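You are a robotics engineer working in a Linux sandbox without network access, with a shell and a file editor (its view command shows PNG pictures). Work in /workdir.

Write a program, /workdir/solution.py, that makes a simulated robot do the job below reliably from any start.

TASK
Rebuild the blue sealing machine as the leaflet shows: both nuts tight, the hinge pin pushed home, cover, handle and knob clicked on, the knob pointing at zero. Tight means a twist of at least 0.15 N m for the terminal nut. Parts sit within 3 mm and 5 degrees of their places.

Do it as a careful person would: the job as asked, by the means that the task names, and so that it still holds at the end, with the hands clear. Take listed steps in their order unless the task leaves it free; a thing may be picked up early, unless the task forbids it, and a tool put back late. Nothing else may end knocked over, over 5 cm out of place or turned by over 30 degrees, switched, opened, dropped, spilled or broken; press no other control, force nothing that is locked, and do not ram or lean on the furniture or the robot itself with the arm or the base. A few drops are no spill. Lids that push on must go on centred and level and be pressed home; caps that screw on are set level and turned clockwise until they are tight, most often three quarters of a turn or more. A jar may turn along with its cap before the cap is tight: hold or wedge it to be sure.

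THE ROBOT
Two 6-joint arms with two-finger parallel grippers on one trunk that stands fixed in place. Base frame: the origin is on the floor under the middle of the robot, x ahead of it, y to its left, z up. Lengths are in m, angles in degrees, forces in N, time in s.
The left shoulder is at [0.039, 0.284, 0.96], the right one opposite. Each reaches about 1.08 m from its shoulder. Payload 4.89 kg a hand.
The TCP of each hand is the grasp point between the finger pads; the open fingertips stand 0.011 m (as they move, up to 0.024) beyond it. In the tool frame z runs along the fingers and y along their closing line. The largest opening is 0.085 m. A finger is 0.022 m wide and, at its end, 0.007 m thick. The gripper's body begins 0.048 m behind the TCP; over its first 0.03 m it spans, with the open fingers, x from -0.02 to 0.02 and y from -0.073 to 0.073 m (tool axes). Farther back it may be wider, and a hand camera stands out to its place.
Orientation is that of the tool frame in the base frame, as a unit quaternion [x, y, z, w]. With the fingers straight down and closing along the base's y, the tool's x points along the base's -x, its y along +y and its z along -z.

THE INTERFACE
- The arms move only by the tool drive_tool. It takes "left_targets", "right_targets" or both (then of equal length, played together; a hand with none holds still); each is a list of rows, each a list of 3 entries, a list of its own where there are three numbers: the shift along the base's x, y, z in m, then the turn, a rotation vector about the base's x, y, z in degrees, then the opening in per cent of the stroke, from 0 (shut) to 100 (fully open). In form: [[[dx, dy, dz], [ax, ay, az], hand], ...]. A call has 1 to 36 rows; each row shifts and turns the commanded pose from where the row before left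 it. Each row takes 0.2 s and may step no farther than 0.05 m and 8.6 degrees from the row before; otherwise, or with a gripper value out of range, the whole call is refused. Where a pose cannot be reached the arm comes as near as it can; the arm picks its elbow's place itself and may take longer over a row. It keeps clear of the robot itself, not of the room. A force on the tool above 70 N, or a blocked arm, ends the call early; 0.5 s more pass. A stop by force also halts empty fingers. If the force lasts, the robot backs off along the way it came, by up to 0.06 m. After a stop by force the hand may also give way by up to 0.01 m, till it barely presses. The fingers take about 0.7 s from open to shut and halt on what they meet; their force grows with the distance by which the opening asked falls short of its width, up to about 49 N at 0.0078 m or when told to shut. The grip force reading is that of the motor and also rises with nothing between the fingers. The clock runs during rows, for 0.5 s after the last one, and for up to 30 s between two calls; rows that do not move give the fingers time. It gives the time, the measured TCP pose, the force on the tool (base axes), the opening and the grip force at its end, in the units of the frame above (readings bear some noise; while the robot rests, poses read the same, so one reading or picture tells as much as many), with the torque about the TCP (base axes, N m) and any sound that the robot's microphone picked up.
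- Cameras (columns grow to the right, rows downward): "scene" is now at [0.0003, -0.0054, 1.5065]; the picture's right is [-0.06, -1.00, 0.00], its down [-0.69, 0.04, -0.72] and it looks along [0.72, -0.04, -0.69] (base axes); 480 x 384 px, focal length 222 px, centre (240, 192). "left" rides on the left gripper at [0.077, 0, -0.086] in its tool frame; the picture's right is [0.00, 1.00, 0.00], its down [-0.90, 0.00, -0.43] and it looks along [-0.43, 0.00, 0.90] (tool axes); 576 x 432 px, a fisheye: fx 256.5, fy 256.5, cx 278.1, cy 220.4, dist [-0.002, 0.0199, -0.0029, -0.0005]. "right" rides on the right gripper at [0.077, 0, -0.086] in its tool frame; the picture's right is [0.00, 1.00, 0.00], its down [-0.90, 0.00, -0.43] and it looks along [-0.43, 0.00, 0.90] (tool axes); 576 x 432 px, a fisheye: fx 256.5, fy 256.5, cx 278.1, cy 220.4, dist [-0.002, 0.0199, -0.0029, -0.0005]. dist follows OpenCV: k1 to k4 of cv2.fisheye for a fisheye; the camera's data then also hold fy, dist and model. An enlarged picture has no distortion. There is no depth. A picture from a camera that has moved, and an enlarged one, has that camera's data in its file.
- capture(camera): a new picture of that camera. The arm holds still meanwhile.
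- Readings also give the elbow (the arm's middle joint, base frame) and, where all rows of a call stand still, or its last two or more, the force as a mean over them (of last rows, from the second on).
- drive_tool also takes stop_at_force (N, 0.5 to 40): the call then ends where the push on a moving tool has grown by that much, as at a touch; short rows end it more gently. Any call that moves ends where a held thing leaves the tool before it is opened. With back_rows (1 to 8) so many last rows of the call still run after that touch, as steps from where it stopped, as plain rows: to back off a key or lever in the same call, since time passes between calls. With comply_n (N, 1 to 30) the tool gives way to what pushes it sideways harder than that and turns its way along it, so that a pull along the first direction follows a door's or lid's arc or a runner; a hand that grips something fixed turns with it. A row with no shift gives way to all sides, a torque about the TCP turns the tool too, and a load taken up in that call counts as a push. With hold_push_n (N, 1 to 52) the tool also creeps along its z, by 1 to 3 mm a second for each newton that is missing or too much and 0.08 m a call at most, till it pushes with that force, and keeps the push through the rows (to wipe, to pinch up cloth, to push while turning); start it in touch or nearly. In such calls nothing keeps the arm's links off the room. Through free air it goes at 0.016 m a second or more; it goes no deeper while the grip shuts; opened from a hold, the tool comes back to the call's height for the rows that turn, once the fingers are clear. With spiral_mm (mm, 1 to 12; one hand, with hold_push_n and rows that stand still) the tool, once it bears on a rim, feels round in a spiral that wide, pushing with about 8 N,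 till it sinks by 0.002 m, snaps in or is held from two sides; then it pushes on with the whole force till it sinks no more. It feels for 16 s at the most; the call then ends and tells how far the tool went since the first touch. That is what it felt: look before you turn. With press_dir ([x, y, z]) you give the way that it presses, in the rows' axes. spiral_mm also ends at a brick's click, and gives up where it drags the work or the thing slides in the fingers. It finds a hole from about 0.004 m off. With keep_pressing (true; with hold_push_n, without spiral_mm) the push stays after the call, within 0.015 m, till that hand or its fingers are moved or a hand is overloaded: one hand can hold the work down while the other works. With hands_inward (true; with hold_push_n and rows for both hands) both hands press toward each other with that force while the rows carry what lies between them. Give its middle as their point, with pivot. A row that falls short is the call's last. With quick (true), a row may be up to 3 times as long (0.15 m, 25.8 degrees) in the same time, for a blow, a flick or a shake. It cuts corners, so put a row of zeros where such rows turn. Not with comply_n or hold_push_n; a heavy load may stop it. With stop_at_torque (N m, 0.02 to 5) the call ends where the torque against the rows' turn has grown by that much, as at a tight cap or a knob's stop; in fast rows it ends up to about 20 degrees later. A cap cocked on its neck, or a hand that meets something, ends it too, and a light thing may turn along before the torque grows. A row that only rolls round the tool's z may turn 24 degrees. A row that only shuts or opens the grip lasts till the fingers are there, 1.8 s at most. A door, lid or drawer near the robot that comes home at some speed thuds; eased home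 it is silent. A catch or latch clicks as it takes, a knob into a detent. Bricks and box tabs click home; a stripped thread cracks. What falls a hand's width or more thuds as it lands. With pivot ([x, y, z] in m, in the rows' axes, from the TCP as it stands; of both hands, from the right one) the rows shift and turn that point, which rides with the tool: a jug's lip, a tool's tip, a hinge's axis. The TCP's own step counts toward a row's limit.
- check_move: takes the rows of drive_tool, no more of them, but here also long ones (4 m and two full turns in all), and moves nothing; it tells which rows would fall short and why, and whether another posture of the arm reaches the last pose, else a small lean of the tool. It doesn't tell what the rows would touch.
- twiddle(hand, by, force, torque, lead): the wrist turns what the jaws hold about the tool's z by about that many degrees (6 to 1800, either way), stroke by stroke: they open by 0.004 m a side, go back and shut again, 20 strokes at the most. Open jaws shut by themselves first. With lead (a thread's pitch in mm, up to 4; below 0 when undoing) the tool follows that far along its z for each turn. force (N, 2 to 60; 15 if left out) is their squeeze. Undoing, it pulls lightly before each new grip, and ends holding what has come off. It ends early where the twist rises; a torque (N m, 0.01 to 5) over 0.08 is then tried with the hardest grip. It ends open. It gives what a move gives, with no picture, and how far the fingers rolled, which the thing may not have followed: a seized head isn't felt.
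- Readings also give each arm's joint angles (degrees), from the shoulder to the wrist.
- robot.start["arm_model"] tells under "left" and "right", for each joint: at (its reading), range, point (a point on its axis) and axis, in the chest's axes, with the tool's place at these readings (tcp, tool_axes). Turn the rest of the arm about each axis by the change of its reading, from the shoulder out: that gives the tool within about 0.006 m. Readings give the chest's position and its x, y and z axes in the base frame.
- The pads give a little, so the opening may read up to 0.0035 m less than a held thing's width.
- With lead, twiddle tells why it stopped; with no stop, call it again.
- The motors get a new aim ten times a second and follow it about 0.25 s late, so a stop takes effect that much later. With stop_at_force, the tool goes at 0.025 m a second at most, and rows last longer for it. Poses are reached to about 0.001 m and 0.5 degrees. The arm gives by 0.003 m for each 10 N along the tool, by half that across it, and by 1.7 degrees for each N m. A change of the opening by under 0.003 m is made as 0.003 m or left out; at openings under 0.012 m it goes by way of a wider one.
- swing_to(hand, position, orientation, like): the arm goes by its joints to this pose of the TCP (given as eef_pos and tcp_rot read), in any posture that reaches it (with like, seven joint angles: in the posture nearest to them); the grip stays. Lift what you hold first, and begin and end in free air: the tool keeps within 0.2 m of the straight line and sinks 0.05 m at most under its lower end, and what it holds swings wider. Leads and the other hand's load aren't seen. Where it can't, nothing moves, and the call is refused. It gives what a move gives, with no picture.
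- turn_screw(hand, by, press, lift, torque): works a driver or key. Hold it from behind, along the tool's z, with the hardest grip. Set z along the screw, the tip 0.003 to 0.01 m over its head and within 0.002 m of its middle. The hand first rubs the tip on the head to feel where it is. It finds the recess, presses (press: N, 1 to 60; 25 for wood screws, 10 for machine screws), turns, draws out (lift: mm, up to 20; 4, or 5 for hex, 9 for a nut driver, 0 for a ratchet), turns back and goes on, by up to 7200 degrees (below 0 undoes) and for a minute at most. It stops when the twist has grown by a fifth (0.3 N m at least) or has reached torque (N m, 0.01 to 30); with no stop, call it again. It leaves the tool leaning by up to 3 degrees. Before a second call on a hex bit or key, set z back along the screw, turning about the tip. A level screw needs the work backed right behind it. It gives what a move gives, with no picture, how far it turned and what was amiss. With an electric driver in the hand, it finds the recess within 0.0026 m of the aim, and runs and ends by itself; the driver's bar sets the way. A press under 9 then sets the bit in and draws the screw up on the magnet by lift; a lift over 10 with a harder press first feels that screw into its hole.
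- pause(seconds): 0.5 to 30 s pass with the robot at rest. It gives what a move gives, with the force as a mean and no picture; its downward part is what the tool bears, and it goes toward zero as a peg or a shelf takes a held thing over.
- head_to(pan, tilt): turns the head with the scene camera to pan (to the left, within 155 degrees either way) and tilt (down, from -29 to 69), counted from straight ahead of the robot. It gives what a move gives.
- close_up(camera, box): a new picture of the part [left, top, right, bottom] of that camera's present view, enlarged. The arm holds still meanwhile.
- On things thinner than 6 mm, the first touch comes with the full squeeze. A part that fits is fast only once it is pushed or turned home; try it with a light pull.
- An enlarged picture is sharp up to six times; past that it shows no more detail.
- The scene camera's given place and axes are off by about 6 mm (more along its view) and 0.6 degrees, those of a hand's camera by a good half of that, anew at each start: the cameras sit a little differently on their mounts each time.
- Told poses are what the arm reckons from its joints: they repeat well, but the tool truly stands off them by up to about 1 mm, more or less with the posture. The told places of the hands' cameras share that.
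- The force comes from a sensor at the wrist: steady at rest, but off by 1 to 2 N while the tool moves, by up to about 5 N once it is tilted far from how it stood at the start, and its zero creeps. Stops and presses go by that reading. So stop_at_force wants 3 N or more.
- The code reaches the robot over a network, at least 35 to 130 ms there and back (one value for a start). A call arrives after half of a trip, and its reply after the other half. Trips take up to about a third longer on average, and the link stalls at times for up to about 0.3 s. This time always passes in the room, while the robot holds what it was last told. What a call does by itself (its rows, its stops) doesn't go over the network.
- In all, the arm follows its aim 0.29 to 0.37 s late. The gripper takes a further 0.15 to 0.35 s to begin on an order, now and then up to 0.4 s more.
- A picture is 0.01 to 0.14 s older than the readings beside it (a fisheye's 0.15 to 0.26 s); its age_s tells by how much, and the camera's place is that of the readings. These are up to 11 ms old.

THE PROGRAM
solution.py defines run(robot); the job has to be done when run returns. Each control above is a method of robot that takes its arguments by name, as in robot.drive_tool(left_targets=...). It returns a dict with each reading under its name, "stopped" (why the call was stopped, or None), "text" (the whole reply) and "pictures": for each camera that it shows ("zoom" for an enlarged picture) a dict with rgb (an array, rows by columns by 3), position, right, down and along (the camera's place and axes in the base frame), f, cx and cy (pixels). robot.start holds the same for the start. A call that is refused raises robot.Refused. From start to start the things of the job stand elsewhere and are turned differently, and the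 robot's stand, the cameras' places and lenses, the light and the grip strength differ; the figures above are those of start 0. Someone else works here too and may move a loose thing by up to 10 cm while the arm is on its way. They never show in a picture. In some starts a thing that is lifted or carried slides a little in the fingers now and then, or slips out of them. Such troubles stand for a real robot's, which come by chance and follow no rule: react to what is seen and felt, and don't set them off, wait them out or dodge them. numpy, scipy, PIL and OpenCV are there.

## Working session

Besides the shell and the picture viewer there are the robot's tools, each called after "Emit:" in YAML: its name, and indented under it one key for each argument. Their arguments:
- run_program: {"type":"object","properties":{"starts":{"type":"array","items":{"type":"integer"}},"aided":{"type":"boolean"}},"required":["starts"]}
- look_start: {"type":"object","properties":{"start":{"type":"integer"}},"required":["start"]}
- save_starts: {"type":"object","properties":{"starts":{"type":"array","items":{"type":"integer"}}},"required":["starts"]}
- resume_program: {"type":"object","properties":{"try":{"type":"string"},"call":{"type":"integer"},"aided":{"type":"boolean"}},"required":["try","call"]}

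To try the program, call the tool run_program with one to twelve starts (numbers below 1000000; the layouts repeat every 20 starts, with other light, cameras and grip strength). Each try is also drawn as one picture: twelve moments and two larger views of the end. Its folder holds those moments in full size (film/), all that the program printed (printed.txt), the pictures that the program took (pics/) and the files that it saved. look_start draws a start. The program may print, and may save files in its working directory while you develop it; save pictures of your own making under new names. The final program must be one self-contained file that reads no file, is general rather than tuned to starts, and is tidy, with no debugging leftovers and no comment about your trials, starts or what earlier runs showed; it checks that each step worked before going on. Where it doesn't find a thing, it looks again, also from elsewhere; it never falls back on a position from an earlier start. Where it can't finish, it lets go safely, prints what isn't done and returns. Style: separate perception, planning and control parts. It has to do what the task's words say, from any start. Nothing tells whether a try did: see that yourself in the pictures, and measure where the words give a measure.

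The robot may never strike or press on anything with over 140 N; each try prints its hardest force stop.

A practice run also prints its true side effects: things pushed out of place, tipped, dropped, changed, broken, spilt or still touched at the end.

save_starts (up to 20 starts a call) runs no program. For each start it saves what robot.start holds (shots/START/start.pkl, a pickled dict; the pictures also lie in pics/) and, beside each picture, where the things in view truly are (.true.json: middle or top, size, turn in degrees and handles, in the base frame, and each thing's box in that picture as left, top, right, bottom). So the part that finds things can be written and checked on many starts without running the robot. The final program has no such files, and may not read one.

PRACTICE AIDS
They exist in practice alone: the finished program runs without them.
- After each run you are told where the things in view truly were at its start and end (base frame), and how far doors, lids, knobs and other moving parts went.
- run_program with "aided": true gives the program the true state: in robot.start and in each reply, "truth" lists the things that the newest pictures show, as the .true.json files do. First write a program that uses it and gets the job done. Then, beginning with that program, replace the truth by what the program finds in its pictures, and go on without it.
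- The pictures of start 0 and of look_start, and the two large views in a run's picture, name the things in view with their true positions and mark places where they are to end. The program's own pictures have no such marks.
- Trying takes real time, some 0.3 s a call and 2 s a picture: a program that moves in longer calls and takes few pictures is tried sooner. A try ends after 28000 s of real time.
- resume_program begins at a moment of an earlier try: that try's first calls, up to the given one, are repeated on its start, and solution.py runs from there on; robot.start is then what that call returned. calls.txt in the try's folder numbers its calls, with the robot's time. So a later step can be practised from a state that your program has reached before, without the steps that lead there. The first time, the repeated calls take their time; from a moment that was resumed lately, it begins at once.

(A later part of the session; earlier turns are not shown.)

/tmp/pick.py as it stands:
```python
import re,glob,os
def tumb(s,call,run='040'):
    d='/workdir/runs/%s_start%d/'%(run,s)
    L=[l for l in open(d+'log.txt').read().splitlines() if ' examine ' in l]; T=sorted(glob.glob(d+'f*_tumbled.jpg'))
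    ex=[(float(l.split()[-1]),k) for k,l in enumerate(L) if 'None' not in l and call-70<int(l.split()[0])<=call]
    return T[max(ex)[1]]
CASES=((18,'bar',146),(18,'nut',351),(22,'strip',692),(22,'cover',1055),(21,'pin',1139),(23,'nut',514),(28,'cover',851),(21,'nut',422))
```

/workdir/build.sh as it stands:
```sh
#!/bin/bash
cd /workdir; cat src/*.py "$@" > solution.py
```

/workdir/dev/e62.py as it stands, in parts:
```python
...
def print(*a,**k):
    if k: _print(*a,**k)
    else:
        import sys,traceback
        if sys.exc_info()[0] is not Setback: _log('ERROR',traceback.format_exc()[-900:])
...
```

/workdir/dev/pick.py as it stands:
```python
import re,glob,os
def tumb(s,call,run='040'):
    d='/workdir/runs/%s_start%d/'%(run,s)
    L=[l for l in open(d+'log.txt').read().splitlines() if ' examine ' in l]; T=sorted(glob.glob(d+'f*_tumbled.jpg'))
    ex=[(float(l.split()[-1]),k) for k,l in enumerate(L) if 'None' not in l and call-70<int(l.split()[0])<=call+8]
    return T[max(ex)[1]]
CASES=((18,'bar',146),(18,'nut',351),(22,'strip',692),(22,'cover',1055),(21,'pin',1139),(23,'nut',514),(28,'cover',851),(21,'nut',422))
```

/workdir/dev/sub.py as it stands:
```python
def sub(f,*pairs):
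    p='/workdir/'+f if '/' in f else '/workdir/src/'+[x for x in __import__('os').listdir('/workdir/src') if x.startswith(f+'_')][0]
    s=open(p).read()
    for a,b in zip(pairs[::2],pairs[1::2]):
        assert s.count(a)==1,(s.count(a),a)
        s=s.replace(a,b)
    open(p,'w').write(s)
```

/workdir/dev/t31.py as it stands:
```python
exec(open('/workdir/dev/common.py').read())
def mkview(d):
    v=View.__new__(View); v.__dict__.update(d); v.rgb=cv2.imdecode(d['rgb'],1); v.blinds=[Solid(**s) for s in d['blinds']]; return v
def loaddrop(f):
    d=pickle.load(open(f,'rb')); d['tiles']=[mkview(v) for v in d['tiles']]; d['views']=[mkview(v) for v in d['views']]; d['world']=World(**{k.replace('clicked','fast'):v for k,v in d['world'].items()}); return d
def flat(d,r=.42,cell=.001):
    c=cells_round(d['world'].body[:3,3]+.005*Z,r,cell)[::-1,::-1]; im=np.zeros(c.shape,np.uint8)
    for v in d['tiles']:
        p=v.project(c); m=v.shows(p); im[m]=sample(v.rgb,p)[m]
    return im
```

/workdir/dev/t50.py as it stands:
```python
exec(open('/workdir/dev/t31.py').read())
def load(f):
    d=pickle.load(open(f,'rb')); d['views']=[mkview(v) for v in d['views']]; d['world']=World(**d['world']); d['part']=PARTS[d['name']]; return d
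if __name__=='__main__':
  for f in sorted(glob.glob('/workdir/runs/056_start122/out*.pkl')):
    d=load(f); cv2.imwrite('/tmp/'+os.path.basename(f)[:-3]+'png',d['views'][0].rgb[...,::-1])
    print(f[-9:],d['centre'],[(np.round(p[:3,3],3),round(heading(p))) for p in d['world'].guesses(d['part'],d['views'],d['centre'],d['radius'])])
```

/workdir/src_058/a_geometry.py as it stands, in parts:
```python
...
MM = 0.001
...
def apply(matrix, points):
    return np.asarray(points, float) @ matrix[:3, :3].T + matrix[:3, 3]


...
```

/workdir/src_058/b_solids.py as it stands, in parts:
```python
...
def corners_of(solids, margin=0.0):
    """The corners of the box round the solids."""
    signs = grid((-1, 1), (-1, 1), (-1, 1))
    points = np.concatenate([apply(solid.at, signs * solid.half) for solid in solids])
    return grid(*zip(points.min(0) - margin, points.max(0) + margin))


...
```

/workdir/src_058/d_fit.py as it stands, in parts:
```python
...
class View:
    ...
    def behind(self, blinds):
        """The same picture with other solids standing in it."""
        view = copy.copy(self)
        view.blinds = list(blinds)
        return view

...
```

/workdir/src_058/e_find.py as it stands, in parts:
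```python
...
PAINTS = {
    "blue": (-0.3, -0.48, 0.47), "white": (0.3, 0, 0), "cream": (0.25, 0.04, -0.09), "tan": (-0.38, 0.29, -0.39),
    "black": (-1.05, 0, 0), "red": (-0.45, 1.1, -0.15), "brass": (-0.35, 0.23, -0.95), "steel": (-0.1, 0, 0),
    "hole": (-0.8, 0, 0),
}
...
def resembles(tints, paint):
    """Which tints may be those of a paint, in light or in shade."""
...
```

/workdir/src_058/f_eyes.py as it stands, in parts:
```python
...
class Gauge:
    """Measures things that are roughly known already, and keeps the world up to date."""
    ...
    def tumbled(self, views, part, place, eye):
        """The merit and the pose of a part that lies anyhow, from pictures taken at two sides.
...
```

View /tmp/m.png

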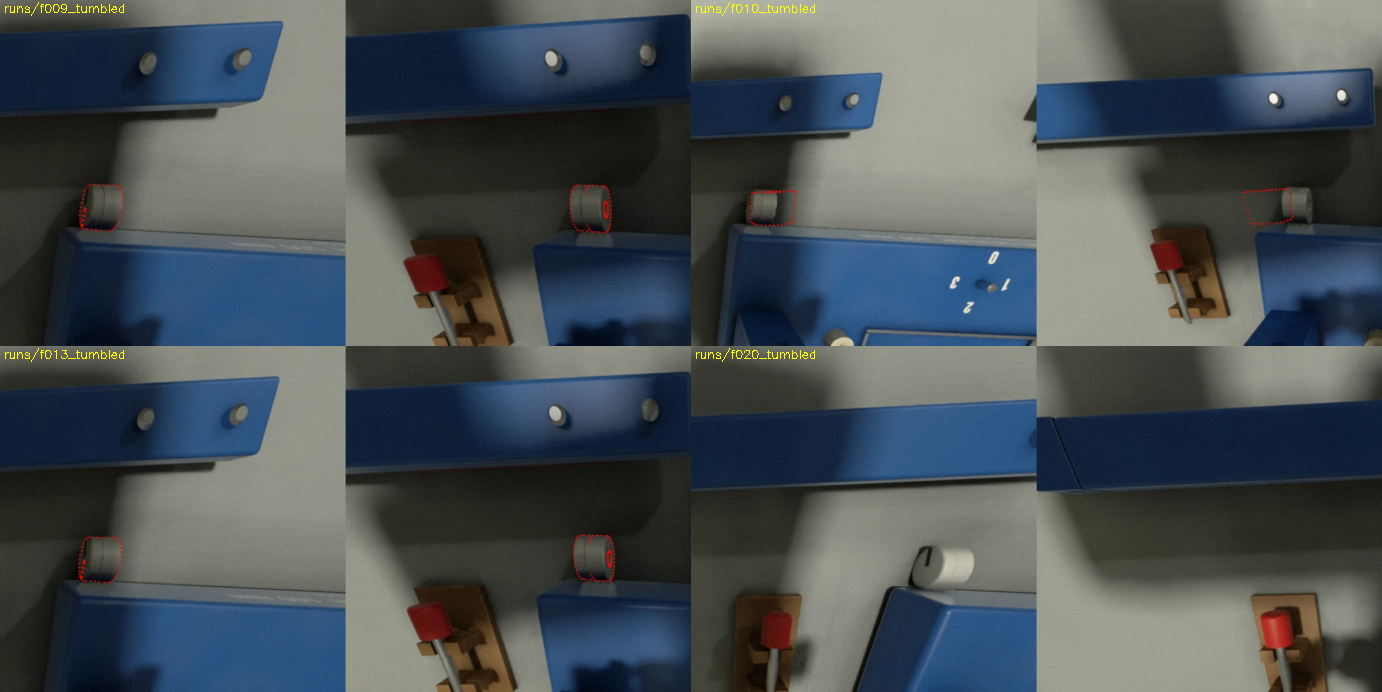

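```bash
cd /workdir && sed -n 1,125p src/e_find.py; grep -n "def admits" -A12 src/e_find.py; grep -n "^KNOB" -A10 src/c_models.py
```

```text
# ======================================================================
# Perception: the search for things on the table
# ======================================================================

# Each paint against the bare table: the logarithms of lightness, of red to green and of blue to green.
PAINTS = {
    "blue": (-0.3, -0.48, 0.47), "white": (0.3, 0, 0), "cream": (0.25, 0.04, -0.09), "tan": (-0.38, 0.29, -0.39),
    "black": (-1.05, 0, 0), "red": (-0.45, 1.1, -0.15), "brass": (-0.35, 0.23, -0.95), "steel": (-0.1, 0, 0),
    "hole": (-0.8, 0, 0),
}
VIVID = ("blue", "tan", "red", "brass")
GREY = (4.8, 0.0, -0.05)
CHART_HEIGHT = 10 * MM
ON_TABLE = spread((15, 15, 2), (0.2, 0.2, 10))


def cells_round(centre, radius, cell):
    steps = np.arange(-round(radius / cell), round(radius / cell) + 1) * cell
    return centre + np.stack(np.meshgrid(steps, steps, [0.0], indexing="ij"), -1)[:, :, 0]


def tints_of(rgb):
    red, green, blue = np.moveaxis(np.log(rgb + 8.0), -1, 0)
    return np.stack([(red + green + blue) / 3, red - green, blue - green], -1)


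def resembles(tints, paint):
    """Which tints may be those of a paint, in light or in shade."""
    lightness, *hue = PAINTS[paint]
    if paint in VIVID:
        alongs = tints[..., 1:] @ unit([PAINTS[name][1:] for name in VIVID]).T
        along, aside = alongs.max(-1), tints[..., 1:] @ unit((hue[1], -hue[0]))
        return (alongs.argmax(-1) == VIVID.index(paint)) & (along > 0.25) & (np.abs(aside) < 0.1 + 0.2 * along)
    low, high = (-0.3, 9) if lightness > 0 else (-9, -0.35) if lightness < -0.5 else (-9, 9)
    return (np.linalg.norm(tints[..., 1:] - hue, axis=-1) < 0.15) & (low < tints[..., 0]) & (tints[..., 0] < high)


def likeness(view, solids, at):
    """The share of a shape's picture that is in sight, shows its paints and differs from what lies round it.

    Black does not count where a known black thing stands close behind.
    """
    corners, whole = corners_of(solids, 5 * MM), tints_of(view.rgb[::8, ::8]).reshape(-1, 3)
    points = apply(at, grid(*(np.arange(low, high, 3 * MM) for low, high in zip(corners[0], corners[-1]))))
    rays, pixels = unit(points - view.eye), view.project(points)
    greys = whole[(whole[:, 0] > GREY[0] - 0.5) & (np.linalg.norm((whole - GREY)[:, 1:], axis=1) < 0.17)]
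    table = np.median([*greys] + [GREY] * 50, axis=0)
    tints = tints_of(sample(cv2.GaussianBlur(view.rgb, (0, 0), 1.2), pixels)) - table
    depth, index, _ = cast(placed(solids, at), view.eye, rays)
    free, blind, _ = cast(view.blinds, view.eye, rays)
    spare = np.array([20 if solid.paint == "black" else -2 for solid in view.blinds] + [0])[blind] * MM
    in_sight = view.shows(pixels) & (free > depth + spare)
    painted = np.any([(index == number) & resembles(tints, solid.paint) for number, solid in enumerate(solids)], axis=0)
    distinct = np.linalg.norm(tints - np.median(tints[index < 0], axis=0), axis=1) > 0.12
    return (in_sight & painted & distinct)[index >= 0].mean()


def telling(tints):
    """Tints scaled by how much they tell: light shade tells nothing, and what is brighter than the table much."""
    lightness = 2.2 * np.maximum(tints[..., :1], 0) + 1.2 * np.minimum(tints[..., :1] + 0.25, 0)
    return np.concatenate([lightness, 1.6 * tints[..., 1:]], -1).astype(np.float32)


def bare_table(tints, seen, cell):
    """The table's own tint at each cell: one hue all over, and a lightness that varies slowly."""
    hue = np.zeros(2)
    for width in (0.25, 0.12, 0.06):
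        plain = seen & (np.linalg.norm(tints[..., 1:] - hue, axis=-1) < width)
        hue = np.median(tints[plain][:, 1:], axis=0) if plain.any() else hue
    lightness, counted = tints[..., 0], plain
    for width in (0.4, 0.3, 0.5):
        total, share = (cv2.GaussianBlur((values * counted).astype(np.float32), (0, 0), 0.035 / cell)
                        for values in (lightness, 1.0))
        local = np.where(share > 1e-3, total / np.maximum(share, 1e-3), lightness)
        counted = plain & (np.abs(lightness - local) < width)
    filled = np.clip(40 * np.where(counted, lightness, local), 0, 255).round().astype(np.uint8)
    local = cv2.medianBlur(filled, 2 * int(0.035 / cell) + 1) / 40
    return np.dstack([local, np.broadcast_to(hue, local.shape + (2,))])


class Chart:
    """Pictures from one place, laid flat over the table, in tints that are nought where it is bare or hidden."""

    def __init__(self, views, centre, radius, cell=3.5 * MM):
        self.views, self.centre, self.cell, self.eye = views, centre, cell, views[0].eye
        self.cells = cells_round(centre + CHART_HEIGHT * Z, radius, cell)
        light = np.zeros(self.cells.shape, np.float32)
        self.seen = np.zeros(light.shape[:2], bool)
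        for view in views:
            pixels = view.project(self.cells)
            inside = view.shows(pixels)
            blur = max(0.3 * cell / view.pixel_size(centre), 0.5)
            light[inside] = sample(cv2.GaussianBlur(view.rgb, (0, 0), blur), pixels)[inside]
            self.seen |= inside
        self.seen &= ~self.covered(views[0].blinds, 1, 0)
        self.colours = tints_of(light) - bare_table(tints_of(light), self.seen, cell)
        self.tints = telling(self.colours) * self.seen[..., None]

    def covered(self, solids, widening=3, beyond=1.0):
        """In which cells the solids show, if they stand no farther than this beyond them."""
        sight = self.cells[::2, ::2] + self.cell / 2 * (X + Y) - self.eye
        depth = cast(solids, self.eye, unit(sight.reshape(-1, 3)))[0].reshape(sight.shape[:2])
        hit = depth < np.linalg.norm(sight, axis=-1) + beyond
        hit = np.kron(hit, np.ones((2, 2), np.uint8))[:len(self.cells), :len(self.cells)]
        return cv2.dilate(hit, np.ones((widening, widening))) > 0

    def unexplained(self, sought, known):
        """The tints that may be those of the sought solids, but not where known ones of such a paint show."""
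        kept = [resembles(self.colours, paint)
                & ~self.covered([solid for solid in known if resembles(np.array(PAINTS[solid.paint]), paint)])
                for paint in {solid.paint for solid in sought if solid.half.min() > 0.5 * MM}]
        return self.tints * np.any(kept, axis=0)[..., None]

    def stamp(self, solids, at, middle):
        """How a shape would look in the cells round a middle, and the cells that it and a rim of table take."""
        shape = placed([solid for solid in solids if np.median(solid.half) > self.cell / 2], at)
        corners = corners_of(shape) - self.eye
        shadow = self.eye + corners * (middle[2] - self.eye[2]) / corners[:, 2:]
        cells = cells_round(middle, min(np.abs(shadow - middle).max(), 0.3) + 4 * self.cell, self.cell)
        _, index, faces = cast(shape, self.eye, unit(cells.reshape(-1, 3) - self.eye))
        tints = np.array([PAINTS[solid.paint] for solid in shape] + [(0, 0, 0)], np.float32)[index]
        tints[:, 0] -= np.where(index >= 0, 0.5 * (1 - np.abs(faces[:, 2])), 0)
        taken = cv2.dilate((index >= 0).reshape(cells.shape[:2]).astype(np.float32), np.ones((7, 7)))
        return telling(cv2.GaussianBlur(tints.reshape(cells.shape), (0, 0), 0.6)), taken

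254:    def admits(self, part, at):
255-        """Whether a part can lie at a pose: it is neither sunk in a known thing nor hanging in the air."""
256-        points = apply(at, lattice(part.solids, 8 * MM))
257-        to_things = [solid.distance(points) for solid in self.standing() + self.lying()]
258-        gaps = np.min([points[:, 2] - self.table] + to_things, axis=0)
259-        return np.median(gaps) > -2 * MM and gaps.min() < 10 * MM
260-
261-    def inland(self, point):
262-        """How far a point lies within the places where things were found, which are on the table for certain."""
263-        rim = cv2.convexHull(np.array(self.trodden)[:, :2].astype(np.float32))
264-        return cv2.pointPolygonTest(rim, (float(point[0]), float(point[1])), True)
265-
266-    def guesses(self, part, views, centre, radius):
36:KNOB = [
37-    post(0, 0, (0.3, 8.6), 24.0, "white", 0.8),
38-    post(0, 0, (6.0, 16.1), 23.3, "white", 1.2),
39-    box((-1.27, 1.27), (-10.9, -0.9), (16.1, 16.3), "black"),
40-    post(0, 0, (0.25, 0.3), 8.2, "steel"),
41-]
42-
43-BAR = [box((-59.9, 59.9), (-7, 7), (0, 11.9), "cream", 0.5)]
44-
45-STRIP = [
46-    box((-74, 74), (-2.5, 2.5), (0.3, 1.1), "steel"),
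```

```bash
cd /workdir && export OMP_NUM_THREADS=1 OPENBLAS_NUM_THREADS=1; sed -n 62,80p dev/log.py | cut -c1-330; cat > dev/t54.py <<'E'
exec(open('/workdir/dev/t50.py').read().split("if __name__")[0])
import re
def cases(pattern):
    for r in sorted(glob.glob('/workdir/runs/'+pattern)):
        L=open(r+'/log.txt').read().splitlines(); ex=[k for k,l in enumerate(L) if l.split()[2:3]==['examine']]; fs=sorted(glob.glob(r+'/f*_tumbled.pkl'))
        for f in fs:
            d=pickle.load(open(f,'rb')); key='examine %.3f %.3f %.3f'%tuple(d['place'][:3,3]); k=next((k for k in ex if key in L[k]),None)
            if k is None: continue
            ex=[j for j in ex if j>k]
            ts=[l for l in L[:k+3] if ' TRUE ' in l and re.search({'arm':'pressing arm','strip':'heating strip','pin':'hinge pin'}.get(d['name'],d['name'].split()[-1]),l)]
            ts=[l for l in ts if l.split()[0]==ts[-1].split()[0]]
            yield f,d['name'],[np.array(list(map(float,re.search(r'(\S+) (\S+) (\S+) yaw',l).groups()))) for l in ts]
if __name__=='__main__':
    C=list(cases('058*')); pickle.dump(C,open('/workdir/dev/cases058.pkl','wb'))
    import collections; print(collections.Counter(c[1] for c in C))
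E
python3 dev/t54.py
```

```text
    if r: H=r.hold; _log(' plan',H.hand,'lean %.0f yaw %.0f at'%(np.degrees(np.arcsin(H.tool[:3,2]@H.anchor[:3,0])),heading(H.anchor)),_v(H.anchor[:3,3]*1000,0),'cost %.1f'%H.cost,'spare %.0f src'%(H.spare*1000),_at(P.world.loose[part.name]),'STAGE '+_at(r.stage) if r.stage is not None else '','ROUGH'*r.rough,'RELAY '+_at(r.rela
_at=lambda A:_v(A[:3,3],3)+' %.0f up '%heading(A)+_v(A[2,:3],1)
def _ex(S,r,part,place,eye): _log(' examine',_v(place[:3,3],3),'->',_at(r[1])+' sup %.2f'%r[0] if r[0]>.7 else None)
_wrap(Scout,'examine',None,_ex)
def _tu(G,r,views,part,place,eye):
    _S['n']+=1; _p.dump(dict(name=part.name,place=place,eye=eye,world=dict(G.world.__dict__,felt=[]),views=[dict(v.__dict__,rgb=cv2.imencode('.png',v.rgb)[1],_tones={},blinds=[s.__dict__ for s in v.blinds]) for v in views]),open('f%03d_tumbled.pkl'%_S['n'],'wb'))
    ims=[]
    for v in views:
        im=v.rgb.copy()
        for p in seen_outline(v,part.solids,r[1],6)[1] if r[0] else []:
            if np.abs(p).max()<5000: cv2.circle(im,tuple(np.round(p*16).astype(int)),12,(255,0,0),-1,cv2.LINE_AA,4)
        ims.append(np.pad(im,((0,max(576-im.shape[0],0)),(0,0),(0,0)))[:576])
    cv2.imwrite('f%03d_tumbled.jpg'%_S['n'],np.hstack(ims)[...,::-1])
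_wrap(Gauge,'tumbled',None,_tu)
_wrap(Planner,'transfer',None,_plan)
def _lo(G,r,v,part):
    d=apart(_S['lo'],G.world.loose[part.name])
    if r and (d[0]>.011 or d[1]>10) and not part.round: _log('  ALIAS %s moved %.0f mm %.0f deg'%(part.name,d[0]*1000,d[1]))
_wrap(Gauge,'loose',lambda G,v,part:_S.update(lo=G.world.loose[part.name]),_lo)
Counter({'strip': 66, 'knob': 61, 'second nut': 51, 'handle': 38, 'arm': 37, 'first nut': 35, 'cover': 23, 'pin': 20, 'bar': 15})
```

```bash
cd /workdir && export OMP_NUM_THREADS=1 OPENBLAS_NUM_THREADS=1; cat > dev/t55.py <<'E'
exec(open('/workdir/dev/t50.py').read().split("if __name__")[0])
C=[c for c in pickle.load(open('/workdir/dev/cases058.pkl','rb')) if c[1] in sys.argv[2].split(',')]
for f,name,true in C:
    d=load(f); G=Gauge(None,d['world']); m,at=G.tumbled(d['views'],d['part'],d['place'],d['eye'])
    mid=apply(at,corners_of(d['part'].solids).mean(0))
    print(f[-21:-12],name,'place %.0f fit %.0f merit %.2f'%(min(np.linalg.norm((t-d['place'][:3,3])) for t in true)/MM,min(np.linalg.norm(t-mid) for t in true)/MM,m),flush=True,file=open(sys.argv[1],'a'))
E
rm -f /tmp/o1 /tmp/o2; ./build.sh; python3 dev/t55.py /tmp/o1 knob,bar & sleep 8
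python3 - <<'E'
exec(open('/workdir/dev/sub.py').read())
sub('e','''    painted = np.any([(index == number) & resembles(tints, solid.paint) for number, solid in enumerate(solids)], axis=0)
    distinct = np.linalg.norm(tints - np.median(tints[index < 0], axis=0), axis=1) > 0.12
    return (in_sight & painted & distinct)[index >= 0].mean()
''','''    around = np.median(tints[index < 0], axis=0)
    if PAINTS[solids[0].paint][0] > 0 and resembles(around, "steel"):
        tints, around = (tint - min(around[0] + 0.45, 0) * X for tint in (tints, around))
    painted = np.any([(index == number) & resembles(tints, solid.paint) for number, solid in enumerate(solids)], axis=0)
    return (in_sight & painted & (np.linalg.norm(tints - around, axis=1) > 0.12))[index >= 0].mean()
''','''    Black does not count where a known black thing stands close behind.
''','''    Black does not count where a known black thing stands close behind. A light paint counts in deep shade too, if it
    is lighter than the table there.
''')
E
./build.sh; time python3 dev/t55.py /tmp/o2 knob,bar; wait; paste /tmp/o1 /tmp/o2 | awk '($4<45||$8>0.9||$16>0.9){print $1,$2,"place",$4,"| fit",$6,$8,"| fit",$14,$16}'
```

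```text
Still running in the background as job /tmp/bash_jobs.1000/67f00b4d5e4e (pid 9531).
```

```bash
wc -l /tmp/o1 /tmp/o2; paste /tmp/o1 /tmp/o2 | awk '($4<45||$8>0.9||$16>0.9){print $1,$2,"place",$4,"| fit",$6,$8,"| fit",$14,$16}'
```

```text
  52 /tmp/o1
  51 /tmp/o2
 103 total
rt41/f010 knob place 9 | fit 1 1.50 | fit 1 1.50
rt41/f013 knob place 13 | fit 1 1.51 | fit 1 1.51
rt41/f017 knob place 9 | fit 1 1.49 | fit 1 1.49
rt41/f020 knob place 9 | fit 1 1.52 | fit 1 1.52
rt41/f024 knob place 12 | fit 1 1.31 | fit 1 1.31
rt41/f028 knob place 9 | fit 0 1.37 | fit 0 1.37
rt41/f030 knob place 9 | fit 1 1.45 | fit 1 1.45
rt41/f051 bar place 7 | fit 1 1.80 | fit 1 1.80
rt41/f056 bar place 7 | fit 1 1.85 | fit 1 1.85
rt43/f009 knob place 13 | fit 1 1.63 | fit 1 1.63
rt43/f013 knob place 9 | fit 1 1.51 | fit 1 1.51
rt43/f025 bar place 7 | fit 1 1.95 | fit 1 1.95
rt44/f009 knob place 14 | fit 1 0.67 | fit 1 1.33
rt44/f010 knob place 35 | fit 47 0.51 | fit 47 0.78
rt44/f013 knob place 13 | fit 1 0.73 | fit 1 1.40
rt44/f019 knob place 14 | fit 1 0.86 | fit 1 1.47
rt44/f021 knob place 49 | fit 53 0.64 | fit 53 1.09
rt44/f022 knob place 13 | fit 1 0.68 | fit 1 1.38
rt44/f028 bar place 8 | fit 2 1.62 | fit 2 1.71
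rt45/f009 knob place 14 | fit 2 1.48 | fit 2 1.48
rt45/f012 knob place 13 | fit 2 1.69 | fit 2 1.69
rt45/f016 knob place 9 | fit 2 1.31 | fit 2 1.36
rt45/f027 bar place 8 | fit 1 1.67 | fit 1 1.70
rt45/f032 bar place 7 | fit 1 1.73 | fit 1 1.74
rt46/f010 knob place 13 | fit 1 1.79 | fit 1 1.79
rt46/f013 knob place 13 | fit 0 1.79 | fit 0 1.79
rt46/f017 knob place 9 | fit 1 1.51 | fit 1 1.51
rt46/f035 bar place 8 | fit 1 1.47 | fit 1 1.60
rt46/f040 bar place 8 | fit 15 1.48 | fit 15 1.48
rt46/f052 bar place 8 | fit 15 1.48 | fit 15 1.48
rt46/f055 bar place 7 | fit 1 1.38 | fit 1 1.38
rt47/f010 knob place 14 | fit 1 1.64 | fit 1 1.64
rt47/f013 knob place 14 | fit 1 1.61 | fit 1 1.61
rt47/f017 knob place 9 | fit 1 1.47 | fit 1 1.47
rt47/f028 bar place 73 | fit 69 1.56 | fit 69 1.58
rt49/f009 knob place 9 | fit 0 1.59 | fit 0 1.59
rt49/f020 bar place 7 | fit 2 1.76 | fit 2 1.76
```

```bash
cd /workdir && kill -- -$(cat /tmp/bash_jobs.1000/67f00b4d5e4e/pid); awk '/===== strip/,/===== first/' runs/058_start41/log.txt | grep -v "  F \|TRUE strip rest\|TRUE strip cover" | cut -c1-170 | head -60; awk '/===== strip/,/===== first/' runs/058_start49/log.txt | grep -v "  F \|TRUE strip rest\|TRUE strip cover\|examine" | cut -c1-170 | head -40
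```

```text
 369  805 ===== strip real 1405 cpu 234
 369  805  plan right lean 0 yaw 0 at 0 0 3 cost 0.0 spare 16 src 0.676 0.002 0.745 86 up 0.0 0.0 1.0    strip
 372  812    f065_loose d -2.3 0.4 0.9 -0.0 -0.0 -4.2 sup 0.66 n 272
 372  812    f066_loose d -0.3 -0.0 0.1 -0.0 -0.0 -0.0 sup 0.82 n 193
 375  817    f067_loose d -0.3 -0.1 0.3 -0.1 -0.0 0.0 sup 0.64 n 267
 375  817    f068_loose d -0.1 0.0 -0.1 -0.0 0.0 -0.0 sup 0.82 n 163
 377  823   shut gap 4.9 force 43
 380  833 DROP 23/27
 382  834 SETBACK dropped
 382  834   TRUE heating strip 0.792 -0.039 0.790 yaw 108.0 tilt 13 z [0.779, 0.802]
 403  870  examine 0.791 -0.043 0.779 -> 0.792 -0.039 0.789 108 up -0.1 -0.2 1.0 sup 1.68
 403  870   TRUE heating strip 0.792 -0.039 0.790 yaw 108.0 tilt 13 z [0.779, 0.802]
 403  870  plan right lean 10 yaw 0 at -27 0 4 cost 1.1 spare 16 src 0.792 -0.039 0.789 108 up -0.1 -0.2 1.0    strip
 407  898    f070_loose d 0.6 -0.2 -0.2 -0.0 -0.0 -0.1 sup 0.80 n 195
 410  902    f071_loose d -0.3 -0.0 0.4 -0.0 -0.0 -0.0 sup 0.78 n 191
 412  908   shut gap 5.1 force 44
 413  910    ! drive_tool stopped: stopped in row 4 (right hand): the held thing left the tool; the commanded pose is now the measured one heard: None
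 413  910 SETBACK the right arm was stopped (stopped in row 4 (right hand): the held thing left the tool; the commanded pose is now the measured one)
 413  910   TRUE heating strip 0.786 -0.041 0.790 yaw 110.0 tilt 5 z [0.779, 0.8]
 432  940  examine 0.674 0.029 0.779 -> None
 439  977  examine 0.792 -0.038 0.730 -> None
 453 1007  examine 0.840 0.044 0.779 -> 0.837 0.034 0.794 -2 up 0.2 0.2 1.0 sup 0.95
 461 1037  examine 0.789 -0.039 0.780 -> 0.786 -0.042 0.787 110 up -0.1 0.0 1.0 sup 1.65
 461 1037   TRUE heating strip 0.786 -0.041 0.790 yaw 110.0 tilt 5 z [0.779, 0.8]
 461 1037  plan right lean 0 yaw 0 at -83 0 7 cost 0.0 spare 16 src 0.786 -0.042 0.787 110 up -0.1 0.0 1.0 STAGE 0.676 0.001 0.745 86 up 0.0 0.0 1.0   strip
 464 1063    f076_loose d 1.3 -0.6 -0.7 -0.0 0.0 -0.0 sup 0.71 n 102
 467 1067    f077_loose d -0.5 0.4 0.2 -0.0 -0.0 -0.0 sup 0.74 n 90
 482 1089 SETBACK the fingers did not get hold of it
 482 1089   TRUE heating strip 0.785 -0.042 0.790 yaw 111.0 tilt 5 z [0.779, 0.8]
 502 1124  examine 0.830 -0.003 0.780 -> 0.831 0.001 0.781 155 up 0.0 -0.0 1.0 sup 0.87
 508 1150  examine 0.673 0.027 0.779 -> None
 515 1180  examine 0.786 -0.041 0.730 -> None
 529 1210  examine 0.786 -0.038 0.779 -> 0.785 -0.042 0.787 -69 up 0.1 -0.0 1.0 sup 1.68
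 529 1210   TRUE heating strip 0.786 -0.042 0.789 yaw 111.0 tilt 5 z [0.779, 0.8]
 536 1230  find arm 0.678 -0.347 0.731 115
 536 1230  find cover 0.674 0.168 0.730 110
 536 1230  find handle 0.982 0.228 0.730 -6
 536 1230  find pin 0.820 -0.278 0.755 -94
 536 1230  find first nut 0.832 0.133 0.730 -4
 536 1230  find second nut 0.785 0.239 0.730 4
 536 1230  drag None from -25.8 -9.6 57.5
 536 1230  plan left lean 0 yaw 0 at -83 0 7 cost 0.0 spare 16 src 0.785 -0.042 0.787 -69 up 0.1 -0.0 1.0 STAGE 0.676 0.001 0.745 86 up 0.0 0.0 1.0   strip
 540 1244    f082_loose d 1.8 0.3 -1.1 -0.0 0.0 0.0 sup 0.82 n 162
 543 1247    f083_loose d -0.7 0.1 1.7 -0.0 -0.1 0.0 sup 0.85 n 106
 546 1251    f084_loose d 0.2 -0.2 -0.1 0.0 -0.0 -0.1 sup 0.84 n 132
 559 1267   shut gap 15.9 force 46
 563 1276    f085_held d 0.4 0.2 0.4 0.0 -0.0 -0.3 sup 0.87 n 136
 563 1276    f086_held d 0.1 0.2 0.8 0.0 0.2 -0.3 sup 0.87 n 137
 594 1322  examine 0.660 -0.171 0.729 -> 0.658 -0.163 0.741 82 up 0.0 -0.1 1.0 sup 0.79
 603 1348  examine 0.600 0.087 0.729 -> None
 610 1367  examine 0.587 -0.089 0.729 -> 0.589 -0.080 0.737 0 up 0.0 -1.0 -0.0 sup 0.85
 616 1386  examine 0.665 -0.005 0.731 -> 0.675 0.001 0.750 85 up -0.0 0.0 1.0 sup 1.53
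 616 1386   TRUE heating strip 0.675 0.000 0.748 yaw -94.0 tilt 0 z [0.746, 0.75]
 616 1386  plan right lean 10 yaw 0 at 0 0 4 cost 0.2 spare 16 src 0.675 0.001 0.750 85 up -0.0 0.0 1.0    strip
 621 1409    f091_loose d -0.2 -1.0 -0.2 -0.0 -0.0 0.4 sup 0.76 n 162
 624 1412    f092_loose d 0.2 -0.1 -0.5 -0.0 -0.0 0.0 sup 0.79 n 171
 626 1418 SETBACK the fingers did not get hold of it
 626 1418   TRUE heating strip 0.674 0.000 0.748 yaw -94.0 tilt 0 z [0.746, 0.75]
 638 1434 FAILED .py", line 2899, in g
    if before: before(self,*a,**k)
 162  271 ===== strip real 464 cpu 58
 162  271  plan right lean 0 yaw 0 at 0 0 3 cost 0.0 spare 16 src 0.689 -0.069 0.745 131 up 0.0 0.0 1.0    strip
 165  280    f030_loose d -0.2 -0.8 0.6 -0.0 -0.0 -0.1 sup 0.88 n 242
 165  280    f031_loose d 0.0 0.0 0.0 -0.0 -0.0 -0.0 sup 0.90 n 152
 168  284    f032_loose d 0.0 -0.0 0.1 -0.0 -0.0 -0.0 sup 0.85 n 266
 168  284    f033_loose d 0.0 0.0 -0.0 0.0 -0.0 -0.0 sup 0.88 n 161
 170  290   shut gap 4.7 force 47
 173  299 DROP 21/27
 175  300 SETBACK dropped
 175  300   TRUE heating strip 0.773 -0.021 0.790 yaw 162.0 tilt 7 z [0.779, 0.801]
 257  565   TRUE heating strip 0.773 -0.021 0.790 yaw 162.0 tilt 7 z [0.779, 0.801]
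 257  565  plan right lean 20 yaw 0 at 27 0 5 cost 1.9 spare 16 src 0.929 -0.066 0.785 166 up 0.1 -0.1 1.0    strip
 261  591    f043_loose d -2.1 6.5 -0.8 -0.0 -0.0 -4.8 sup 0.42 n 120
 346  881   TRUE heating strip 0.773 -0.021 0.790 yaw 162.0 tilt 7 z [0.779, 0.801]
 346  881  plan right lean 0 yaw 0 at -14 0 3 cost 0.5 spare 16 src 0.771 -0.018 0.798 165 up -0.2 0.3 0.9    strip
 352  899    f052_loose d -1.4 0.3 0.6 -0.0 -0.0 -0.6 sup 0.68 n 179
 355  903    f053_loose d 0.5 -0.3 -0.3 -0.0 -0.0 0.1 sup 0.68 n 193
 357  908 SETBACK the fingers did not get hold of it
 357  908   TRUE heating strip 0.773 -0.021 0.790 yaw 162.0 tilt 7 z [0.779, 0.801]
 370  926 FAILED .py", line 2899, in g
    if before: before(self,*a,**k)
               ~~~~~~^^^^^^^^^^^^^
  File "solution.py", line 3005, in _cap
    if S.rig.reading['time']-_S['began']>600: raise KeyError('too long')
                                              ^^^^^^^^^^^^^^^^^^^^^^^^^^
KeyError: 'too long'

 372  932 ===== first nut real 1804 cpu 380
```

```bash
cd /workdir && sed -n 205,262p src/e_find.py; sed -n 268,306p src/e_find.py; awk '/===== handle/,/===== zzz/' runs/058_start45/log.txt | grep -v "examine" | cut -c1-190 | head -32; awk '/===== arm/,/===== zzz/' runs/058_start49/log.txt | grep -v "examine" | cut -c1-220 | tail -32
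```

```text
    belief = spread((100, 50, 2), (0.3, 0.2, 10))
    rough = locate(sights[:1], back @ spot(0, 110, 0), belief, (180, 60, 0), (0, 0, 18), grain=7, keep=10)
    return level(locate(sights, rough.at, belief, (60, 30, 0), (0, 0, 4), grain=4, keep=6).at)


@dataclass
class World:
    """What is known of the things: poses in the base frame, but those of fitted parts in the body's."""
    body: np.ndarray = None
    leaflet: np.ndarray = None
    loose: dict = field(default_factory=dict)
    rests: dict = field(default_factory=dict)
    fitted: dict = field(default_factory=dict)
    clutter: np.ndarray = field(default_factory=lambda: np.zeros((0, 3)))
    felt: list = field(default_factory=list)
    trodden: list = field(default_factory=list)

    @property
    def table(self):
        return self.body[2, 3]

    def seat(self, part):
        return self.body @ self.fitted.get(part.carrier, pose()) @ part.seat

    def note_fitted(self, part):
        self.fitted[part.name] = inverse(self.body) @ self.seat(part)
        self.loose.pop(part.name, None)

    def assembly(self, but=None):
        """The body with the fitted parts, in its own frame. Only the body's edges count in a fit."""
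        return BODY + [solid for name, at in self.fitted.items() if name != but
                       for solid in placed(PARTS[name].solids, at, 0.0)]

    def machine(self, but=None):
        return placed(self.assembly(but), self.body)

    def lying(self, but=None, but_rest=None):
        """The loose parts and the rests."""
        parts = [placed(PARTS[name].solids, at) for name, at in self.loose.items() if name != but]
        rests = [placed(PARTS[name].rest, at) for name, at in self.rests.items() if name != but_rest]
        return [solid for solids in parts + rests for solid in solids]

    def on_rest(self, part):
        if part.name not in self.rests:
            return False
        distance, angle = apart(self.loose[part.name], self.rests[part.name] @ spot(0, 0, part.raised))
        return distance < 5 * MM and angle < 3

    def standing(self):
        """The tall things, which hide the table behind them."""
        return self.machine() + placed(LEAFLET, self.leaflet)

    def admits(self, part, at):
        """Whether a part can lie at a pose: it is neither sunk in a known thing nor hanging in the air."""
        points = apply(at, lattice(part.solids, 8 * MM))
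        to_things = [solid.distance(points) for solid in self.standing() + self.lying()]
        gaps = np.min([points[:, 2] - self.table] + to_things, axis=0)
        return np.median(gaps) > -2 * MM and gaps.min() < 10 * MM

    def guesses(self, part, views, centre, radius):
        """The few places on the table or the deck where pictures hint at a lost part, the likeliest first."""
        views = [view.behind(view.blinds + placed(LEAFLET, self.leaflet)) for view in views]
        known, finds = self.machine() + self.lying(), []
        table = Chart(views, np.r_[centre[:2], self.table], radius)
        deck = Chart(views, apply(self.body, DECK * MM * Z), 0.25)
        on_deck = BODY[0].placed(self.body).distance(deck.cells) < 2.5 * CHART_HEIGHT
        for chart, ground in ((table, ~table.covered(self.machine(), 1, 0)), (deck, on_deck)):
            tints = chart.unexplained(part.solids, known) * ground[..., None]
            chart.views = [view.behind(view.blinds + self.machine()) for view in views]
            for attitude in part.attitudes:
                finds += chart.finds(tints, placed(part.solids, part.lie(attitude)), part.period(attitude), 5)
        places = []
        for merit, _, at in sorted(finds, key=lambda find: -find[0]):
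            is_new = all(apart(at, place)[0] > 30 * MM for place in places)
            if is_new and merit > 0.6 and self.inland(at[:3, 3]) > -0.12:
                places.append(at)
        return places[:4]

    def find_rest(self, part, chart):
        """Seek a part's rest alone in a chart, and note where it stands."""
        at = chart.seek(part.rest, part.period(UPRIGHT), self.lying(part.name, part.name))
        if at is not None:
            self.rests[part.name] = at

    def find(self, part, chart):
        """Seek a part in a chart, on its rest or on the bare table, and note where it lies."""
        period = 360 if part.rest is PIN_REST else 360 // len(part.alike)
        raised = spot(0, 0, part.raised)
        at = chart.seek(part.rest + placed(part.solids, raised), period, self.lying(part.name, part.name))
        if at is not None:
            self.loose[part.name] = at @ raised
            self.trodden.append(at[:3, 3])
            if part.rest:
                self.rests[part.name] = at
        return at is not None


 960 1949 ===== handle real 3667 cpu 686
 960 1949  plan left lean 10 yaw 90 at 0 0 9 cost 2.2 spare 16 src 0.949 0.249 0.729 73 up 0.0 0.0 1.0    handle
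 963 1956    f140_loose d -3.0 0.5 0.2 0.0 0.0 0.5 sup 0.90 n 65
 966 1958    f141_loose d -0.1 0.0 0.2 0.0 0.0 0.0 sup 0.89 n 84
 968 1962   shut gap 68.0 force 49
 971 1970 DROP 12/16
 973 1971 SETBACK dropped
 973 1971   TRUE arm handle 0.834 -0.066 0.797 yaw -68.0 tilt 164 z [0.779, 0.815]
1005 2043   TRUE arm handle 0.834 -0.066 0.797 yaw -68.0 tilt 164 z [0.779, 0.815]
1005 2043  plan right lean 0 yaw 90 at 0 0 7 cost 6.8 spare 16 src 0.847 -0.068 0.797 67 up -0.0 -0.0 -1.0 STAGE 0.647 -0.017 0.744 90 up -0.0 -0.0 -1.0 ROUGH  handle
1009 2077   shut gap 37.6 force 49
1013 2083    f145_held d -0.4 0.1 -0.1 0.0 -0.2 -0.1 sup 0.35 n 99
1013 2083    f146_held d 2.0 -0.3 5.5 0.0 1.5 0.0 sup 0.38 n 95
1013 2083    f147_held d 11.3 0.0 0.8 -0.0 0.2 0.2 sup 0.53 n 71
1016 2087    ! drive_tool stopped: stopped in row 1 (right hand): the force on the tool changed by as much as was asked; the commanded pose now lies on the row's line, as far along as the to
1017 2089    ! drive_tool stopped: None heard: thud, thud
1134 2394   TRUE arm handle 0.571 -0.186 0.007 yaw 40.0 tilt 180 z [0.0, 0.015]
1134 2394  plan left lean 10 yaw 0 at 0 0 9 cost 0.2 spare 16 src 0.992 0.342 0.726 171 up -0.2 -0.2 1.0    handle
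1138 2413    f159_loose d 13.3 -1.1 -0.3 0.0 0.0 4.8 sup 0.23 n 60
1189 2553 FAILED .py", line 2899, in g
    if before: before(self,*a,**k)
               ~~~~~~^^^^^^^^^^^^^
  File "solution.py", line 3005, in _cap
    if S.rig.reading['time']-_S['began']>600: raise KeyError('too long')
                                              ^^^^^^^^^^^^^^^^^^^^^^^^^^
KeyError: 'too long'

1193 2572 END real 4582 cpu 950
1176 2140 SETBACK dropped
1176 2140   TRUE pressing arm 0.789 -0.004 0.827 yaw -44.0 tilt 6 z [0.792, 0.861]
1176 2140   TRUE arm handle 0.730 0.278 0.737 yaw 175.0 tilt 0 z [0.73, 0.745]
1185 2170 SETBACK the left arm fell short
1185 2170   TRUE pressing arm 0.760 -0.025 0.820 yaw -72.0 tilt 15 z [0.774, 0.867]
1185 2170   TRUE arm handle 0.730 0.278 0.737 yaw 175.0 tilt 0 z [0.73, 0.745]
1269 2586   TRUE pressing arm 0.820 -0.003 0.799 yaw -89.0 tilt 104 z [0.751, 0.847]
1269 2586   TRUE arm handle 0.730 0.278 0.737 yaw 175.0 tilt 0 z [0.73, 0.745]
1269 2586  plan left lean 0 yaw 0 at -33 2 18 cost 4.7 spare 16 src 0.800 -0.004 0.804 -89 up 0.3 -0.9 -0.2 STAGE 0.529 0.054 0.729 0 up 0.0 0.0 1.0  RELAY 0.499 0.099 0.860 150 up 0.0 -0.7 0.7 arm
1273 2631   shut gap 35.9 force 50
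1279 2644    f185_held d -0.6 -0.5 -0.4 0.0 0.4 -0.1 sup 0.81 n 220
1279 2644    f186_held d -0.7 -0.5 -0.5 0.0 -0.1 -0.1 sup 0.82 n 219
1282 2658   shut gap 26.0 force 51
1290 2677    f187_held d 0.1 -0.1 -0.7 0.0 -0.1 -0.4 sup 0.89 n 97
1290 2677    f188_held d 1.2 -0.1 -1.1 0.0 0.1 -0.4 sup 0.89 n 98
1294 2682        F 0 -0 -0 M -0.02 -0.05 -0.04 gap 25.5
1295 2682        F -1 -1 -1 M -0.05 -0.06 -0.03 gap 25.5
1296 2683        F -0 -1 2 M -0.04 -0.01 -0.02 gap 25.5
1297 2684        F -1 -1 4 M 0.00 0.00 -0.02 gap 25.5
1298 2685        F -0 -0 2 M -0.03 -0.05 -0.03 gap 25.5
1305 2699 FAILED .py", line 2899, in g
    if before: before(self,*a,**k)
               ~~~~~~^^^^^^^^^^^^^
  File "solution.py", line 3005, in _cap
    if S.rig.reading['time']-_S['began']>600: raise KeyError('too long')
                                              ^^^^^^^^^^^^^^^^^^^^^^^^^^
KeyError: 'too long'

1307 2716 SETBACK arm
1307 2716   TRUE pressing arm 0.528 0.054 0.751 yaw 0.0 tilt 0 z [0.73, 0.772]
1307 2716   TRUE arm handle 0.730 0.278 0.737 yaw 175.0 tilt 0 z [0.73, 0.745]
1308 2720 END real 4824 cpu 1027
```

```bash
cd /workdir && export OMP_NUM_THREADS=1 OPENBLAS_NUM_THREADS=1; cat dev/t48.py | cut -c1-250; awk '/===== first/,/===== cover/' runs/058_start41/log.txt | grep "TRUE\|plan\|thud\|DROP" | cut -c1-170 | head; ./sm 058_start51 knob 500;  ./sm 058_start44 'second nut' 600
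```

```text
exec(open('/workdir/dev/t31.py').read()); exec(open('/workdir/dev/pick.py').read())
from multiprocessing import Pool
cv2.setNumThreads(1)
def case(s,call,run='040'):
    f=tumb(s,call,run)[:-3]+'pkl'; d=pickle.load(open(f,'rb')); W=World(**{k:v for k,v in d['world'].items() if k!='fast'}); part=PARTS[d['name']]
    S=pickle.load(open(os.path.dirname(f)+'/state_knob.pkl','rb'))['start']; c='/tmp/at_%s_%d_%d.pkl'%(run,s,call)
    if not os.path.exists(c): pickle.dump(Gauge(None,W).tumbled([mkview(v) for v in d['views']],part,d['place'],d['eye']),open(c,'wb'))
    m,at=pickle.load(open(c,'rb'))
    W.loose[part.name]=at
    return Planner(S,W),W,part,m
def step(P,W,part,T):
    H=T.hold; src=W.loose[part.name]@T.first; a=moved(src@H.pick,LIFT*Z); ld=lambda H:placed(part.solids,inverse(H.tool))
    s=H.hand[0]+('R' if T.rough else '')+'w%.0f'%(H.width*1000); R=[P.route(H.hand,PARKED[H.hand],a,H.open_gap)]
    if T.relay:
        M,K=T.relay; R+=[P.route(H.hand,a,M@H.tool,H.width,ld(H),part.name),P.route(K.hand,PARKED[K.hand],M@K.tool@shift(z=-STAND_OFF),K.open_gap,but=part.name),P.route(H.hand,M@H.tool@shift(z=-STAND_OFF),PARKED[H.hand],H.open_gap,but=part.name)]
        s+=' x%.0f>x%.0f'%(H.anchor[0,3]*1000,K.anchor[0,3]*1000); H=K; a=M@K.tool
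    if T.stage is not None:
        R+=[P.route(H.hand,a,moved(T.stage@T.alike@H.tool,LIFT*Z),H.width,ld(H),part.name)]; W.loose[part.name]=T.stage@T.alike; s+=' u'+','.join('%.0f'%abs(x) for x in T.stage[2,:3])
    else: s+=' seat'
    return s+''.join(' NOROUTE%d'%k for k,r in enumerate(R) if r is None)
def one(a):
    P,W,part,m=case(*map(int,a.split(':'))); s='%s %s m%.1f:'%(a,part.name,m)
    for k in range(6):
        t=time.time(); T=P.transfer(part); t=time.time()-t
        if T is None:
            s+=' NONE %.0fs'%t; c=P.crowd(part)
            for q in c:
                U=P.transfer(q,aside=True); s+=' {%s %s}'%(q.name,U and step(P,W,q,U))
            if c and k<2: continue
            break
        s+=' [%s %.0fs]'%(step(P,W,part,T),t)
        if T.stage is None: break
    print(s,flush=True)
if __name__=='__main__' and sys.argv[1:]: Pool(2).map(one,sys.argv[1:],1)
 640 1440  plan left lean 0 yaw 0 at 0 0 8 cost 0.0 spare 16 src 0.832 0.133 0.730 -4 up 0.0 0.0 1.0    first nut
 651 1459    ! drive_tool stopped: None heard: thud
 652 1461 DROP 11/17
 654 1462   TRUE terminal nut 0.786 0.238 0.736 yaw -85.0 tilt 0 z [0.73, 0.743]
 654 1462   TRUE terminal nut 0.819 0.108 0.742 yaw -3.0 tilt 90 z [0.727, 0.756]
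 666 1490   TRUE terminal nut 0.786 0.238 0.736 yaw -85.0 tilt 0 z [0.73, 0.743]
 666 1490   TRUE terminal nut 0.819 0.108 0.742 yaw -3.0 tilt 90 z [0.727, 0.756]
 666 1490  plan left lean 0 yaw 2 at -2 -0 6 cost 2.4 spare 16 src 0.819 0.114 0.741 43 up 1.0 0.0 0.0 STAGE 0.634 0.112 0.742 -44 up 1.0 0.0 0.0 ROUGH  first nut
 701 1560   TRUE terminal nut 0.627 0.112 0.742 yaw -90.0 tilt 90 z [0.727, 0.756]
 701 1560  plan left lean 38 yaw -180 at 0 0 12 cost 0.0 spare 16 src 0.633 0.113 0.742 -1 up 1.0 0.0 0.0 STAGE 0.628 0.112 0.730 30 up 0.0 0.0 1.0   first nut
51: plan plan shut [44 dropped] T(23,-12,-718 t90) x x x x x x x X(92,-22 u0.0 s0.77) x X(90,-14 u-0.0 s0.75) x X(68,-16 u0.1 s1.11) stage [161 the fingers did not get hold] x x X(75,-7 u0.0 s0.72) x X(69,-17 u-0.1 s1.25) FAILED
44: plan shut [495 dropped] T(84,-8,8 t22) T(79,-1,76 t0) X(78,-26 u-0.0 s0.78) x X(79,-1 u1.0 s0.72) X(83,-28 u-0.0 s1.09) x X(78,-16 u0.0 s0.76) X(79,-1 u1.0 s0.71) X(78,-3 u-0.0 s0.77) x [569 no hand can take it where] X(84,-12 u-0.0 s1.04) x x X(84,-8 u-1.0 s0.99) X(85,-29 u-0.9 s0.90) x X(89,10 u0.0 s1.35) stage [643 the fingers did not get hold] T(84,-8,6 t0) x x x FAILED
```

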